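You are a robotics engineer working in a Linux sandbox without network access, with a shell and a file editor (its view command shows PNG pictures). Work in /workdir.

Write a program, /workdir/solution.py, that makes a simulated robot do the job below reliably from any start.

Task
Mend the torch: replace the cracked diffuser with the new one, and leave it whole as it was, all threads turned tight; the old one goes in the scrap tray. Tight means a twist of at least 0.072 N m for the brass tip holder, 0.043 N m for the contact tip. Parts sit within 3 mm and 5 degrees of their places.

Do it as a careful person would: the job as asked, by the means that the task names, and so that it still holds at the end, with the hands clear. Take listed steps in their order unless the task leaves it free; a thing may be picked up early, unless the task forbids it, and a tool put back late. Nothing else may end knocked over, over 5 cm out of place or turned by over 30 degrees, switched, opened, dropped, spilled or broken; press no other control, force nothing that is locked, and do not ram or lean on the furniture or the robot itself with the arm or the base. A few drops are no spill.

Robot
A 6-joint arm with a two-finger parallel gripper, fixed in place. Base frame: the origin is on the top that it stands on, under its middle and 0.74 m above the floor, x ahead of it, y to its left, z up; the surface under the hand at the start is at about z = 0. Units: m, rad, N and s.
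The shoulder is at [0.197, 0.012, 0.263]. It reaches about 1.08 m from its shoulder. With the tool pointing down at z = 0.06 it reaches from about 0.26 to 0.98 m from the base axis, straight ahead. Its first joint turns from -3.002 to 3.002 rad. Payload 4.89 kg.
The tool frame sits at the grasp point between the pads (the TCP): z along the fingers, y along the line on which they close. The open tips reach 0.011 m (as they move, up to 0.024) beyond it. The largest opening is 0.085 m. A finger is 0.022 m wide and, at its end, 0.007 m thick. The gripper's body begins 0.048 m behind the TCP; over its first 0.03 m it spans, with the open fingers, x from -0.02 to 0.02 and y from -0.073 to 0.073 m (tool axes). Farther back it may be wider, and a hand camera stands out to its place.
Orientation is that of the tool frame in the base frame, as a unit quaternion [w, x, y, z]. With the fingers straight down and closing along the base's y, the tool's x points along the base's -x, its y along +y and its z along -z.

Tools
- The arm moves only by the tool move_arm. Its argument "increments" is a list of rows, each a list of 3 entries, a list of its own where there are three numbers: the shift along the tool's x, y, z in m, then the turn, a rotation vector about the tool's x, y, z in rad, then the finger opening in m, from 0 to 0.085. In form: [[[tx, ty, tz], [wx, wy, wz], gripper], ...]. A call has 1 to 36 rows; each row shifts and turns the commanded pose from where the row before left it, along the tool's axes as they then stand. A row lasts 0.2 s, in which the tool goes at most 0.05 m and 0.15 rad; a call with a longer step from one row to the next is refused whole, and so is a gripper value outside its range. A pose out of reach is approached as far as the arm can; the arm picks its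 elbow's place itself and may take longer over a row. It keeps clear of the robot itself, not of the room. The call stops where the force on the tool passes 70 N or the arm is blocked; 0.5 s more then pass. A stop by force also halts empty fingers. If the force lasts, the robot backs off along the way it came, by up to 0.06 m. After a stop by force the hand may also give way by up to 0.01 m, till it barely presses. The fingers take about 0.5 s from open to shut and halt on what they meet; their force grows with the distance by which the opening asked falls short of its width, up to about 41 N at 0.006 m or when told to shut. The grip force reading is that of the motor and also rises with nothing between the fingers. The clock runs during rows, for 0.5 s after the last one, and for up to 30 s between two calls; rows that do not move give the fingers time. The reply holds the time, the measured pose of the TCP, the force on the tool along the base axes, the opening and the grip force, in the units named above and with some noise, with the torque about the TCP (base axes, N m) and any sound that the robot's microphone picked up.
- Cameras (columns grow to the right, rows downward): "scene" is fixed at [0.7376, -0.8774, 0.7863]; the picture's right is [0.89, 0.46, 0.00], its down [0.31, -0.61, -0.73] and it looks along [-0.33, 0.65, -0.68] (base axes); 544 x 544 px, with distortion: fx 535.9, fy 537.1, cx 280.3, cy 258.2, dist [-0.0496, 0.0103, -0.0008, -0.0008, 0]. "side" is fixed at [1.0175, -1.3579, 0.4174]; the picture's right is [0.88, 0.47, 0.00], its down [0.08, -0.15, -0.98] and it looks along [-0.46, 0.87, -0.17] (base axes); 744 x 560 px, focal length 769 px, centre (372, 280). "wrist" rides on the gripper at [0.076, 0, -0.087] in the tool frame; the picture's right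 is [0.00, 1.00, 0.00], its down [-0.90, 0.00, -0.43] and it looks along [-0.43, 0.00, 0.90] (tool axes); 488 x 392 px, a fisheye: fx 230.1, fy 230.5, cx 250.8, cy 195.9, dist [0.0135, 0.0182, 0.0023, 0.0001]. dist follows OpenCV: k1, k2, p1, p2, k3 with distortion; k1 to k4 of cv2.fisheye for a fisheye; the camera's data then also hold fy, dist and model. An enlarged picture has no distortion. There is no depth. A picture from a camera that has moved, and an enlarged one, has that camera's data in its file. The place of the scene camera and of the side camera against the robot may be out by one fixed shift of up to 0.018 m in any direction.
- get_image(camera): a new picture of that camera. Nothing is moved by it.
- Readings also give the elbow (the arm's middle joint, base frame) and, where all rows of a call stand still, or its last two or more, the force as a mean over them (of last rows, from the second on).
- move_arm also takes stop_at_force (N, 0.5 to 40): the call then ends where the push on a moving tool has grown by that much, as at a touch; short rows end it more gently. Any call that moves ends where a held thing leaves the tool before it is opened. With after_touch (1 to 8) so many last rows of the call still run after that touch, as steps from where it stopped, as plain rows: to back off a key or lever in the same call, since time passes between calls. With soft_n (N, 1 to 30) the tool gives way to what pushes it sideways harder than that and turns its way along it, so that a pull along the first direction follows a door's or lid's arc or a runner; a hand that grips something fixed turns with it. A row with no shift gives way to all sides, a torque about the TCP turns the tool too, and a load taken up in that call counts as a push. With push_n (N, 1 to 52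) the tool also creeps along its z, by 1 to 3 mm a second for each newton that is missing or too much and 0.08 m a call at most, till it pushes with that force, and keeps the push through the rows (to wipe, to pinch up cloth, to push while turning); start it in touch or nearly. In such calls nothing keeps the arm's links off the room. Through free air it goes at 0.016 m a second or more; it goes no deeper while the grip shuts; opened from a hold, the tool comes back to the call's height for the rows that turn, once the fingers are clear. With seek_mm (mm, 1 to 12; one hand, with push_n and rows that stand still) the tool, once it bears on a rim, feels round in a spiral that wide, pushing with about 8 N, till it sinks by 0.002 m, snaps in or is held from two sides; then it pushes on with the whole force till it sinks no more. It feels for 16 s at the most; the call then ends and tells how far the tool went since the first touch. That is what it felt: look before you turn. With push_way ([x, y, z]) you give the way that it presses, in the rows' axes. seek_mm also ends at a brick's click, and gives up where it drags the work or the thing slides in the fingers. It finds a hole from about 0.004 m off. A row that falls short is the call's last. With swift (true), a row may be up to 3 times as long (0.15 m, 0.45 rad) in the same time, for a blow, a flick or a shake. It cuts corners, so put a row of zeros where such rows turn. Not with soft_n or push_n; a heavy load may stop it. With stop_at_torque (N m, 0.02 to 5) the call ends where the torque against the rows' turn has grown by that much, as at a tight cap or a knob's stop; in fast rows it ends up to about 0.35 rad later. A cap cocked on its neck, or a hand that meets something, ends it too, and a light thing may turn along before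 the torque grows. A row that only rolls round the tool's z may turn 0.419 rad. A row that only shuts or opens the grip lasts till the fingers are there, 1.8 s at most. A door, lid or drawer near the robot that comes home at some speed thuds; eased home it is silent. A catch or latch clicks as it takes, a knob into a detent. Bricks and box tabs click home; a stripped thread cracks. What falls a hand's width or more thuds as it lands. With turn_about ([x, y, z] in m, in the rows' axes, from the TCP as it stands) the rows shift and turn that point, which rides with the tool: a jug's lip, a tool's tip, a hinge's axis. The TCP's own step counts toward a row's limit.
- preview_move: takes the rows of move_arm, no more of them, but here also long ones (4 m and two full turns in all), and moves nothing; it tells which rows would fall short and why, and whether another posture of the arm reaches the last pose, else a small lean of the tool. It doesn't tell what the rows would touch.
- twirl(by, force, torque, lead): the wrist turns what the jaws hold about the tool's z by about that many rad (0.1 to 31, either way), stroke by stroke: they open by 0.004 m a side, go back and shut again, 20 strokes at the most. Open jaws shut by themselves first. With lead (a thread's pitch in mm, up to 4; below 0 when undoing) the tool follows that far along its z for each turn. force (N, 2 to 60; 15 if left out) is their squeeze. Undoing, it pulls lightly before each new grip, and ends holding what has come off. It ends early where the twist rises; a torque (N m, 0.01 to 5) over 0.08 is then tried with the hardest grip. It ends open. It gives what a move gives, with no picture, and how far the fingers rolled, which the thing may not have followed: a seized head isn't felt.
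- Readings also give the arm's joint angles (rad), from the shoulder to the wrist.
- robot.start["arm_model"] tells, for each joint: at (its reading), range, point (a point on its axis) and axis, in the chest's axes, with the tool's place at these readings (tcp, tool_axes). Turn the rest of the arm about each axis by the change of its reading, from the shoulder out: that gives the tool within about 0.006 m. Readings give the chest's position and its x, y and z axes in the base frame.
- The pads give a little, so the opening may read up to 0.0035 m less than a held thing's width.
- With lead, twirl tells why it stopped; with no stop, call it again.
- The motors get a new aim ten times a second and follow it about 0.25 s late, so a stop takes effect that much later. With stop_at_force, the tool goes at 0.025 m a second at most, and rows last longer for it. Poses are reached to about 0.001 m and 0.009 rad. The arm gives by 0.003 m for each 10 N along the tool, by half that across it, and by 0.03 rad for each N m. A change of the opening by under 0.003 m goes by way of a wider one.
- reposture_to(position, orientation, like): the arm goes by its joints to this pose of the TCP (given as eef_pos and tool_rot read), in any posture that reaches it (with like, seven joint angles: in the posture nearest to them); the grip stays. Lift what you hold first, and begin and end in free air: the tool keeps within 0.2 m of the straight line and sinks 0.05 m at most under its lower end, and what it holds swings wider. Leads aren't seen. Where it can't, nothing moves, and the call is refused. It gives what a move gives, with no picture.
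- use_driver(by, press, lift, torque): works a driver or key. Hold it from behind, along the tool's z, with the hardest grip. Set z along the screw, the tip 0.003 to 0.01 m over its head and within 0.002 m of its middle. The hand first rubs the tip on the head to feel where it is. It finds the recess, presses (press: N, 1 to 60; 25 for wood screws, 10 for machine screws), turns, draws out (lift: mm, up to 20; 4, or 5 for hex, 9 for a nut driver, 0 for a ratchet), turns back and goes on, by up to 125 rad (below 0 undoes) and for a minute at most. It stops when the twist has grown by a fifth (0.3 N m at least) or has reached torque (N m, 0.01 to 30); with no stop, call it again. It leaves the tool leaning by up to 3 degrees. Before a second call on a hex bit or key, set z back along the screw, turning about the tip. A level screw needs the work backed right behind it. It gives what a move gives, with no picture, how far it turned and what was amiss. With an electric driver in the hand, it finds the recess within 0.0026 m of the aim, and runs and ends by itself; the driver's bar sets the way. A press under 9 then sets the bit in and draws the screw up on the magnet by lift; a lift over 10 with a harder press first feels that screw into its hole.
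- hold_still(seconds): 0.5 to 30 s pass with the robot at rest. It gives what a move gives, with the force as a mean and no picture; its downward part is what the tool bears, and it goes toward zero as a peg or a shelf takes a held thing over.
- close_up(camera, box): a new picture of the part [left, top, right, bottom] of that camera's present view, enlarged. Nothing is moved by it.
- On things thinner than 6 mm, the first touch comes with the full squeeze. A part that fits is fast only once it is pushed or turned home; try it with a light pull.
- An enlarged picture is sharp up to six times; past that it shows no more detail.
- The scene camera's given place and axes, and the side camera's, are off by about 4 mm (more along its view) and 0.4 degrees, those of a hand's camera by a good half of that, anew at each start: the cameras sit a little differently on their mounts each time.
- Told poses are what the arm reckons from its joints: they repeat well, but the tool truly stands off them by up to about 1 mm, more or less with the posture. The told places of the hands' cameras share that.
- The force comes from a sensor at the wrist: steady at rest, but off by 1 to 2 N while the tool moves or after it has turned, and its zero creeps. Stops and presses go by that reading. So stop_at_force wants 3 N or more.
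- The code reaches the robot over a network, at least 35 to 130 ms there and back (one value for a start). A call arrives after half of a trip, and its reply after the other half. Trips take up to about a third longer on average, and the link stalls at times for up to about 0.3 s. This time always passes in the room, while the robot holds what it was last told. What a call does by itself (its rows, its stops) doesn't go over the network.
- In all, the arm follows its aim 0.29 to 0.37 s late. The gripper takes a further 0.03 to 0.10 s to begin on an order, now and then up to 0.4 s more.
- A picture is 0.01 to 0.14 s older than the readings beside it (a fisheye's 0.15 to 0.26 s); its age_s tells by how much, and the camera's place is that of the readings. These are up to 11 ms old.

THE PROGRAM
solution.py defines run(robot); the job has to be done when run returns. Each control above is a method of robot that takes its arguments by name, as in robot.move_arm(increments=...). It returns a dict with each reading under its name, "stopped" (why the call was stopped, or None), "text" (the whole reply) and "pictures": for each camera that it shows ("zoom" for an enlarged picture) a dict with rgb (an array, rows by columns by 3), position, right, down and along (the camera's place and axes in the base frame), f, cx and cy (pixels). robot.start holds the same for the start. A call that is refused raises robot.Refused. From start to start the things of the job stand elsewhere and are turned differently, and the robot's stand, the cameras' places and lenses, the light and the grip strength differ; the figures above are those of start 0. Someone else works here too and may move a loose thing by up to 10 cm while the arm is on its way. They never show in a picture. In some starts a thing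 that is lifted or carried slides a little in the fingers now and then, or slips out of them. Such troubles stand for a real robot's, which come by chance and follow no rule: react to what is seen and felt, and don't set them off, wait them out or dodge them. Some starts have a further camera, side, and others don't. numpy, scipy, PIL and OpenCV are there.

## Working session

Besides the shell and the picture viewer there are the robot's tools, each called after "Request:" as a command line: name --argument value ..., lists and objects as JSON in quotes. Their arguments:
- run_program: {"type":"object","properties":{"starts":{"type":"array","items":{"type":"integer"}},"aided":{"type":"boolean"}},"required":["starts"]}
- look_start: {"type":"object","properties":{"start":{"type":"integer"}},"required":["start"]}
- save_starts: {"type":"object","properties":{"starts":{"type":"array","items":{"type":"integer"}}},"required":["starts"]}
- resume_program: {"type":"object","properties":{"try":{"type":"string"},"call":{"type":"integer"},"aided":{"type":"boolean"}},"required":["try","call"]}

Start 0 reads:
time_s: 0.0
eef_pos: [0.2389, -0.5099, 0.3821]
tool_rot: [0.0, 0.0, 1.0, 0.0]
force: [0.0, 0.0, 0.0]
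torque: [0.0, 0.0, 0.0]
width: 0.085
grasp_force: 0.0
joint angles: [-1.485, 0.086, 0.0, 1.644, 1.73, 1.571, -1.484]
elbow: [0.0701, -0.0362, 0.6861]
chest position: [0.0001, 0.0, 0.263]
chest axes: [[1.0, 0.0, 0.0], [0.0, 1.0, 0.0], [0.0, 0.0, 1.0]]
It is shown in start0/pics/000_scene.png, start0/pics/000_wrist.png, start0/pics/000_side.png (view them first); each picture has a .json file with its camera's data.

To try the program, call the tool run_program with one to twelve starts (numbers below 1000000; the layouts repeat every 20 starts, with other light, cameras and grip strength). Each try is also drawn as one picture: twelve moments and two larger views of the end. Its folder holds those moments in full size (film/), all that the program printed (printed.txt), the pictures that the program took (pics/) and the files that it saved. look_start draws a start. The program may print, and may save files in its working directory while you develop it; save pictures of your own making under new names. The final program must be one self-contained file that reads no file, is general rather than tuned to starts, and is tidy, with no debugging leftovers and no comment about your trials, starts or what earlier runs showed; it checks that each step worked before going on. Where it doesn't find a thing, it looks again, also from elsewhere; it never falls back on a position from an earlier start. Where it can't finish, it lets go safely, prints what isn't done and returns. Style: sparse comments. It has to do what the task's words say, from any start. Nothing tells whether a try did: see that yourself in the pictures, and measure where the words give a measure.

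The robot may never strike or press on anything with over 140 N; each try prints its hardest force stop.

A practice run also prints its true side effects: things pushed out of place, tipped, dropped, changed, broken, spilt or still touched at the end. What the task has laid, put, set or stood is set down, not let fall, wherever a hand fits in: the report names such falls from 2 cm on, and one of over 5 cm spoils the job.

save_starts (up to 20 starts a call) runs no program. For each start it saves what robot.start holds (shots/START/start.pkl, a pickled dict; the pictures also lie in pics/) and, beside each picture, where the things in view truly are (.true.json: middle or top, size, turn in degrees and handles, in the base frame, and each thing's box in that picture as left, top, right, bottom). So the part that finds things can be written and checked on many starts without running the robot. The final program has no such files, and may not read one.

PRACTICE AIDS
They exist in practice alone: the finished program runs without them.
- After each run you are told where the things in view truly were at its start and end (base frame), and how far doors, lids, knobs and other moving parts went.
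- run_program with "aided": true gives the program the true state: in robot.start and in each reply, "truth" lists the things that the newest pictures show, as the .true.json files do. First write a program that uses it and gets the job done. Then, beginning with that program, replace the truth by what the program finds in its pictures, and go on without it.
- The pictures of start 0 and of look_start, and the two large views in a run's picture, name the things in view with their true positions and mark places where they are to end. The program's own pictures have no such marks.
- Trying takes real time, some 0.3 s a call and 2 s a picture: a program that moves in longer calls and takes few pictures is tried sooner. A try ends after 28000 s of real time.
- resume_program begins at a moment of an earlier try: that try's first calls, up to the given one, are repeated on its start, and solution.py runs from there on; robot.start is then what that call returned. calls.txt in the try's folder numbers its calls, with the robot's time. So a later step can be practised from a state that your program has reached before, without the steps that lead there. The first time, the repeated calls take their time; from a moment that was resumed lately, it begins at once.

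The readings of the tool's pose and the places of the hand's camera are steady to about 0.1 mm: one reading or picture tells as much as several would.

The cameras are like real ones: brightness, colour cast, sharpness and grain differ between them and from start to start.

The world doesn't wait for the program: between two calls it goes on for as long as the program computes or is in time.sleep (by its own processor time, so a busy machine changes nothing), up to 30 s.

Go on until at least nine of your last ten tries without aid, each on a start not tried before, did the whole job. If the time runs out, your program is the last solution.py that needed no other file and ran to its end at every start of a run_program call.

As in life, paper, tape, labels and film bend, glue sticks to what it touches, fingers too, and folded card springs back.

```bash
cd /workdir; ls -laR . | head -50; cat start0/pics/*.json; nproc; free -g; python3 -V; pip list 2>/dev/null
```

```text
.:
total 16
drwxr-xr-x  4 agent agent 4096 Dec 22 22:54 .
drwxr-xr-x 22 root  root  4096 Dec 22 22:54 ..
drwxr-xr-x  2 agent agent 4096 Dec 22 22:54 pics
drwxr-xr-x  3 agent agent 4096 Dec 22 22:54 start0

./pics:
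total 8
drwxr-xr-x 2 agent agent 4096 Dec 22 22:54 .
drwxr-xr-x 4 agent agent 4096 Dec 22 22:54 ..

./start0:
total 12
drwxr-xr-x 3 agent agent 4096 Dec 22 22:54 .
drwxr-xr-x 4 agent agent 4096 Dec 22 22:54 ..
drwxr-xr-x 2 agent agent 4096 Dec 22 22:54 pics

./start0/pics:
total 1368
drwxr-xr-x 2 agent agent   4096 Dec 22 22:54 .
drwxr-xr-x 3 agent agent   4096 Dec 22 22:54 ..
-rw-r--r-- 1 agent agent    278 Jan  1  1970 000_scene.json
-rw-r--r-- 1 agent agent 449248 Jan  1  1970 000_scene.png
-rw-r--r-- 1 agent agent    198 Jan  1  1970 000_side.json
-rw-r--r-- 1 agent agent 682073 Jan  1  1970 000_side.png
-rw-r--r-- 1 agent agent    266 Jan  1  1970 000_wrist.json
-rw-r--r-- 1 agent agent 242822 Jan  1  1970 000_wrist.png
{"position": [0.7376, -0.8774, 0.7863], "right": [0.8888, 0.4583, 0.0], "down": [0.3133, -0.6076, -0.7299], "along": [-0.3345, 0.6487, -0.6836], "f": 535.9, "cx": 280.3, "cy": 258.2, "fy": 537.1, "dist": [-0.0496, 0.0103, -0.0008, -0.0008, 0], "model": "radial", "age_s": 0.024}{"position": [1.0175, -1.3579, 0.4174], "right": [0.8848, 0.4659, 0.0], "down": [0.0813, -0.1545, -0.9846], "along": [-0.4588, 0.8712, -0.1746], "f": 769.3, "cx": 372.0, "cy": 280.0, "age_s": 0.025}{"position": [0.1624, -0.51, 0.468], "right": [0.0005, 1.0, -0.0001], "down": [0.9028, -0.0004, 0.43], "along": [0.43, -0.0003, -0.9028], "f": 230.1, "cx": 250.8, "cy": 195.9, "fy": 230.5, "dist": [0.0135, 0.0182, 0.0023, 0.0001], "model": "fisheye", "age_s": 0.221}2
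               total        used        free      shared  buff/cache   available
Mem:               3           0           3           0           0           3
Swap:              0           0           0
Python 3.13.15
```

View /workdir/start0/pics/000_scene.png

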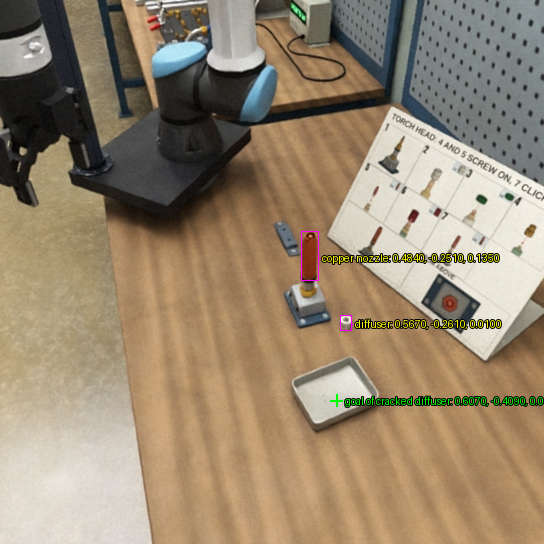

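View /workdir/start0/pics/000_wrist.png

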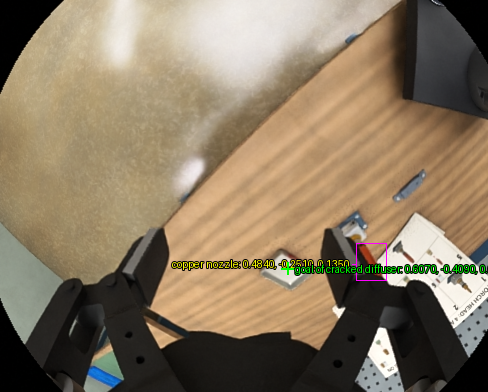

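View /workdir/start0/pics/000_side.png

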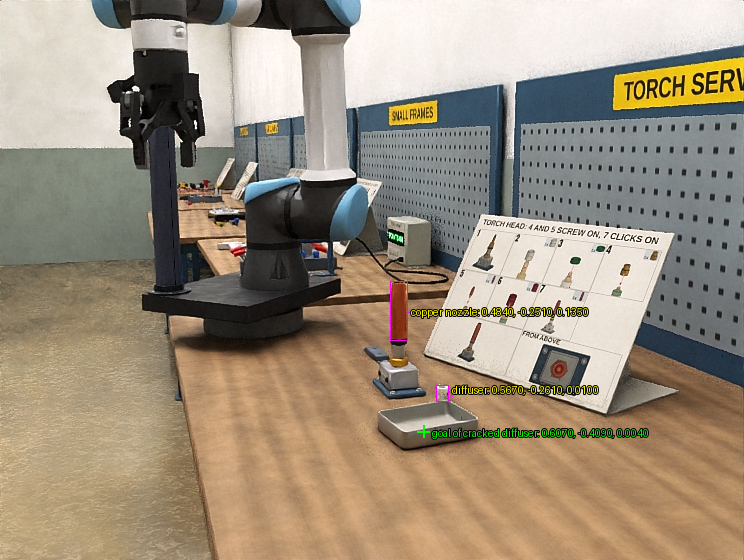

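Request:
save_starts --starts '[0,1,2,3,4,5,6,7,8,9,10,11,12,13,14,15,16,17,18,19]'

```text
shots/0: start.pkl, pics/000_scene.true.json, pics/000_wrist.true.json, pics/000_side.true.json
shots/1: start.pkl, pics/000_scene.true.json, pics/000_wrist.true.json, pics/000_side.true.json
shots/2: start.pkl, pics/000_scene.true.json, pics/000_wrist.true.json, pics/000_side.true.json
shots/3: start.pkl, pics/000_scene.true.json, pics/000_wrist.true.json, pics/000_side.true.json
shots/4: start.pkl, pics/000_scene.true.json, pics/000_wrist.true.json, pics/000_side.true.json
shots/5: start.pkl, pics/000_scene.true.json, pics/000_wrist.true.json, pics/000_side.true.json
shots/6: start.pkl, pics/000_scene.true.json, pics/000_wrist.true.json, pics/000_side.true.json
shots/7: start.pkl, pics/000_scene.true.json, pics/000_wrist.true.json, pics/000_side.true.json
shots/8: start.pkl, pics/000_scene.true.json, pics/000_wrist.true.json, pics/000_side.true.json
shots/9: start.pkl, pics/000_scene.true.json, pics/000_wrist.true.json, pics/000_side.true.json
shots/10: start.pkl, pics/000_scene.true.json, pics/000_wrist.true.json, pics/000_side.true.json
shots/11: start.pkl, pics/000_scene.true.json, pics/000_wrist.true.json, pics/000_side.true.json
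shots/12: start.pkl, pics/000_scene.true.json, pics/000_wrist.true.json, pics/000_side.true.json
shots/13: start.pkl, pics/000_scene.true.json, pics/000_wrist.true.json, pics/000_side.true.json
shots/14: start.pkl, pics/000_scene.true.json, pics/000_wrist.true.json, pics/000_side.true.json
shots/15: start.pkl, pics/000_scene.true.json, pics/000_wrist.true.json, pics/000_side.true.json
shots/16: start.pkl, pics/000_scene.true.json, pics/000_wrist.true.json, pics/000_side.true.json
shots/17: start.pkl, pics/000_scene.true.json, pics/000_wrist.true.json, pics/000_side.true.json
shots/18: start.pkl, pics/000_scene.true.json, pics/000_wrist.true.json, pics/000_side.true.json
shots/19: start.pkl, pics/000_scene.true.json, pics/000_wrist.true.json, pics/000_side.true.json
```

```bash
cd /workdir; cat > solution.py <<'EOF'
import numpy as np, pickle
from PIL import Image
def run(robot):
    s = robot.start
    print({k: v for k, v in s.items() if k != 'pictures'})
    for name, cam, box in [('card','side',[420,200,680,420]),('card1','side',[450,210,570,330]),('card2','side',[550,210,680,330]),('card3','side',[430,280,600,400]),('torch','side',[340,270,480,410]),
        ('torch_s','scene',[260,210,380,330]),('card_s','scene',[325,100,544,360])]:
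        r = robot.close_up(camera=cam, box=box)
        p = r['pictures']['zoom']
        print(name, p['rgb'].shape, {k: v for k, v in p.items() if k != 'rgb'})
        print(r['text'])
    print(r.keys())
EOF
```

```text
(no output)
```

Request:
run_program --starts '[0]' --aided true

```text
start 0: the program ran to its end; ended at 1 s after 7 calls; force stops 0; side effects: none; picture: runs/002_start0/film.png
truly, at the start (base frame, m): diffuser middle [0.567, -0.261, 0.01], turned -96.0 degrees; copper nozzle middle [0.484, -0.251, 0.135], turned -45.0 degrees; scrap top [0.607, -0.409, 0.004], turned -128.0 degrees
truly, at the end (base frame, m): diffuser middle [0.567, -0.261, 0.01], turned -96.0 degrees; contact tip middle [0.484, -0.251, 0.164], turned -45.0 degrees; copper nozzle middle [0.484, -0.251, 0.135], turned -45.0 degrees; scrap top [0.607, -0.409, 0.004], turned -128.0 degrees
0, 0.0], [0.9963, 0.0863, 0.0], [-0.9963, -0.0863, 0.0], [-0.0863, 0.9963, 0.0002], [0.0006, 0.0003, -1.0]], 'slides': [False, False, False, False, False, False, False], 'tcp': [0.2388, -0.5099, 0.1191], 'tool_axes': [[-1.0, 0.0004, -0.0006], [0.0004, 1.0, 0.0003], [0.0006, 0.0003, -1.0]]}}
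card (560, 744, 3) {'position': array([ 1.0175, -1.3579,  0.4174]), 'right': array([0.8848, 0.4659, 0.    ]), 'down': array([ 0.0813, -0.1545, -0.9846]), 'along': array([-0.4588,  0.8712, -0.1746]), 'f': 1958.2, 'cx': -81.1, 'cy': 203.6, 'age_s': 0.048}
2.55 times; it has an f, cx and cy of its own
card1 (560, 744, 3) {'position': array([ 1.0175, -1.3579,  0.4174]), 'right': array([0.8848, 0.4659, 0.    ]), 'down': array([ 0.0813, -0.1545, -0.9846]), 'along': array([-0.4588,  0.8712, -0.1746]), 'f': 3590.0, 'cx': -272.0, 'cy': 326.7, 'age_s': 0.045}
4.67 times; it has an f, cx and cy of its own
card2 (560, 744, 3) {'position': array([ 1.0175, -1.3579,  0.4174]), 'right': array([0.8848, 0.4659, 0.    ]), 'down': array([ 0.0813, -0.1545, -0.9846]), 'along': array([-0.4588,  0.8712, -0.1746]), 'f': 3590.0, 'cx': -762.0, 'cy': 326.7, 'age_s': 0.045}
4.67 times; it has an f, cx and cy of its own
card3 (560, 744, 3) {'position': array([ 1.0175, -1.3579,  0.4174]), 'right': array([0.8848, 0.4659, 0.    ]), 'down': array([ 0.0813, -0.1545, -0.9846]), 'along': array([-0.4588,  0.8712, -0.1746]), 'f': 3366.8, 'cx': -253.8, 'cy': 17.4, 'age_s': 0.021}
4.38 times; it has an f, cx and cy of its own
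torch (560, 744, 3) {'position': array([ 1.0175, -1.3579,  0.4174]), 'right': array([0.8848, 0.4659, 0.    ]), 'down': array([ 0.0813, -0.1545, -0.9846]), 'along': array([-0.4588,  0.8712, -0.1746]), 'f': 3077.2, 'cx': 220.0, 'cy': 40.0, 'age_s': 0.021}
4.00 times; it has an f, cx and cy of its own
torch_s (544, 544, 3) {'position': array([ 0.7376, -0.8774,  0.7863]), 'right': array([0.8888, 0.4583, 0.    ]), 'down': array([ 0.3133, -0.6076, -0.7299]), 'along': array([-0.3345,  0.6487, -0.6836]), 'f': 2422.8, 'cx': 91.7, 'cy': 218.1, 'age_s': 0.03}
4.52 times; it has an f, cx and cy of its own
card_s (544, 544, 3) {'position': array([ 0.7376, -0.8774,  0.7863]), 'right': array([0.8888, 0.4583, 0.    ]), 'down': array([ 0.3133, -0.6076, -0.7299]), 'along': array([-0.3345,  0.6487, -0.6836]), 'f': 1106.9, 'cx': -51.2, 'cy': 330.9, 'age_s': 0.03}
2.07 times; it has an f, cx and cy of its own
dict_keys(['stopped', 'text', '2.07 times; it has an f, cx and cy of its own', 'truth', 'pictures'])
```

```bash
cd /workdir; ls -R runs | head -60; cat runs/002_start0/printed.txt | head -20; cat shots/0/pics/*true.json; cat runs/002_start0/calls.txt
```

```text
runs:
002_start0

runs/002_start0:
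calls.txt
film
film.png
pics
printed.txt
solution.py

runs/002_start0/film:
00_0s.png
01_0s.png
02_0s.png
03_0s.png
04_0s.png
05_0s.png
06_1s.png
07_1s.png
08_1s.png
09_1s.png
10_1s.png
11_1s.png

runs/002_start0/pics:
000_scene.json
000_scene.png
000_side.json
000_side.png
000_wrist.json
000_wrist.png
001_zoom.json
001_zoom.png
002_zoom.json
002_zoom.png
003_zoom.json
003_zoom.png
004_zoom.json
004_zoom.png
005_zoom.json
005_zoom.png
006_zoom.json
006_zoom.png
007_zoom.json
007_zoom.png
{'stopped': None, 'text': 'time_s: 0.0\neef_pos: [0.2389, -0.5099, 0.3821]\ntool_rot: [0.0, 0.0, 1.0, 0.0]\nforce: [0.0, 0.0, 0.0]\ntorque: [0.0, 0.0, 0.0]\nwidth: 0.085\ngrasp_force: 0.0\njoint angles: [-1.485, 0.086, 0.0, 1.644, 1.73, 1.571, -1.484]\nelbow: [0.0701, -0.0362, 0.6861]\nchest position: [0.0001, 0.0, 0.263]\nchest axes: [[1.0, 0.0, 0.0], [0.0, 1.0, 0.0], [0.0, 0.0, 1.0]]', 'time_s': 0.0, 'eef_pos': [0.2389, -0.5099, 0.3821], 'tool_rot': [0.0, 0.0, 1.0, 0.0], 'force': [0.0, 0.0, 0.0], 'torque': [0.0, 0.0, 0.0], 'width': 0.085, 'grasp_force': 0.0, 'joint angles': [-1.485, 0.086, 0.0, 1.644, 1.73, 1.571, -1.484], 'elbow': [0.0701, -0.0362, 0.6861], 'chest position': [0.0001, 0.0, 0.263], 'chest axes': [[1.0, 0.0, 0.0], [0.0, 1.0, 0.0], [0.0, 0.0, 1.0]], 'truth': [{'name': 'diffuser', 'centre': [0.567, -0.261, 0.01], 'size': [0.02, 0.02, 0.02], 'yaw': -96.0, 'tilt': 0, 'foot_top_z': [0.0, 0.02]}, {'name': 'copper nozzle', 'centre': [0.484, -0.251, 0.135], 'size': [0.028, 0.028, 0.092], 'yaw': -45.0, 'tilt': 0, 'foot_top_z': [0.089, 0.181]}, {'name': 'scrap', 'top': [0.607, -0.409, 0.004], 'size': [0.114, 0.084], 'yaw': -128.0}], 'arm_model': {'at': [-1.4844, 0.08587, 0.0, 1.64462, 1.73032, 1.57027, -1.48405], 'range': [[-2.96706, 2.96706], [-1.65806, 1.95477], [0.0, 0.0], [0.03491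, 2.86234], [-1.15192, 4.76475], [-2.96706, 2.96706], [-3.05433, 3.05433]], 'point': [[0.06, 0.0, 0.0], [0.1975, 0.0119, 0.0], [0.1975, 0.0119, 0.0], [0.0701, -0.0357, 0.4235], [0.1035, -0.4213, 0.3612], [0.23, -0.4103, 0.3612], [0.2387, -0.5099, 0.2611]], 'axis': [[0.0, 0.0, 1.0], [0.9963, 0.0863, 0.0], [0.0, 0.0, 0.0], [0.9963, 0.0863, 0.0], [-0.9963, -0.0863, 0.0], [-0.0863, 0.9963, 0.0002], [0.0006, 0.0003, -1.0]], 'slides': [False, False, False, False, False, False, False], 'tcp': [0.2388, -0.5099, 0.1191], 'tool_axes': [[-1.0, 0.0004, -0.0006], [0.0004, 1.0, 0.0003], [0.0006, 0.0003, -1.0]]}}
card (560, 744, 3) {'position': array([ 1.0175, -1.3579,  0.4174]), 'right': array([0.8848, 0.4659, 0.    ]), 'down': array([ 0.0813, -0.1545, -0.9846]), 'along': array([-0.4588,  0.8712, -0.1746]), 'f': 1958.2, 'cx': -81.1, 'cy': 203.6, 'age_s': 0.048}
2.55 times; it has an f, cx and cy of its own
card1 (560, 744, 3) {'position': array([ 1.0175, -1.3579,  0.4174]), 'right': array([0.8848, 0.4659, 0.    ]), 'down': array([ 0.0813, -0.1545, -0.9846]), 'along': array([-0.4588,  0.8712, -0.1746]), 'f': 3590.0, 'cx': -272.0, 'cy': 326.7, 'age_s': 0.045}
4.67 times; it has an f, cx and cy of its own
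card2 (560, 744, 3) {'position': array([ 1.0175, -1.3579,  0.4174]), 'right': array([0.8848, 0.4659, 0.    ]), 'down': array([ 0.0813, -0.1545, -0.9846]), 'along': array([-0.4588,  0.8712, -0.1746]), 'f': 3590.0, 'cx': -762.0, 'cy': 326.7, 'age_s': 0.045}
4.67 times; it has an f, cx and cy of its own
card3 (560, 744, 3) {'position': array([ 1.0175, -1.3579,  0.4174]), 'right': array([0.8848, 0.4659, 0.    ]), 'down': array([ 0.0813, -0.1545, -0.9846]), 'along': array([-0.4588,  0.8712, -0.1746]), 'f': 3366.8, 'cx': -253.8, 'cy': 17.4, 'age_s': 0.021}
4.38 times; it has an f, cx and cy of its own
torch (560, 744, 3) {'position': array([ 1.0175, -1.3579,  0.4174]), 'right': array([0.8848, 0.4659, 0.    ]), 'down': array([ 0.0813, -0.1545, -0.9846]), 'along': array([-0.4588,  0.8712, -0.1746]), 'f': 3077.2, 'cx': 220.0, 'cy': 40.0, 'age_s': 0.021}
4.00 times; it has an f, cx and cy of its own
torch_s (544, 544, 3) {'position': array([ 0.7376, -0.8774,  0.7863]), 'right': array([0.8888, 0.4583, 0.    ]), 'down': array([ 0.3133, -0.6076, -0.7299]), 'along': array([-0.3345,  0.6487, -0.6836]), 'f': 2422.8, 'cx': 91.7, 'cy': 218.1, 'age_s': 0.03}
4.52 times; it has an f, cx and cy of its own
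card_s (544, 544, 3) {'position': array([ 0.7376, -0.8774,  0.7863]), 'right': array([0.8888, 0.4583, 0.    ]), 'down': array([ 0.3133, -0.6076, -0.7299]), 'along': array([-0.3345,  0.6487, -0.6836]), 'f': 1106.9, 'cx': -51.2, 'cy': 330.9, 'age_s': 0.03}
2.07 times; it has an f, cx and cy of its own
dict_keys(['stopped', 'text', '2.07 times; it has an f, cx and cy of its own', 'truth', 'pictures'])
{"time_s": 0.0, "things": [{"name": "diffuser", "centre": [0.567, -0.261, 0.01], "size": [0.02, 0.02, 0.02], "yaw": -96.0, "tilt": 0, "foot_top_z": [0.0, 0.02], "box": [340, 315, 351, 330]}, {"name": "copper nozzle", "centre": [0.484, -0.251, 0.135], "size": [0.028, 0.028, 0.092], "yaw": -45.0, "tilt": 0, "foot_top_z": [0.089, 0.181], "box": [301, 231, 318, 280]}, {"name": "scrap", "top": [0.607, -0.409, 0.004], "size": [0.114, 0.084], "yaw": -128.0}]}{"time_s": 0.0, "things": [{"name": "diffuser", "centre": [0.567, -0.261, 0.01], "size": [0.02, 0.02, 0.02], "yaw": -96.0, "tilt": 0, "foot_top_z": [0.0, 0.02], "box": [436, 385, 448, 401]}, {"name": "copper nozzle", "centre": [0.484, -0.251, 0.135], "size": [0.028, 0.028, 0.092], "yaw": -45.0, "tilt": 0, "foot_top_z": [0.089, 0.181], "box": [390, 281, 407, 340]}, {"name": "scrap", "top": [0.607, -0.409, 0.004], "size": [0.114, 0.084], "yaw": -128.0}]}{"time_s": 0.0, "things": [{"name": "diffuser", "centre": [0.567, -0.261, 0.01], "size": [0.02, 0.02, 0.02], "yaw": -96.0, "tilt": 0, "foot_top_z": [0.0, 0.02]}, {"name": "copper nozzle", "centre": [0.484, -0.251, 0.135], "size": [0.028, 0.028, 0.092], "yaw": -45.0, "tilt": 0, "foot_top_z": [0.089, 0.181], "box": [356, 243, 386, 280]}, {"name": "scrap", "top": [0.607, -0.409, 0.004], "size": [0.114, 0.084], "yaw": -128.0}]}1 0.1 s close_up
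2 0.2 s close_up
3 0.3 s close_up
4 0.4 s close_up
5 0.6 s close_up
6 0.7 s close_up
7 0.8 s close_up
```

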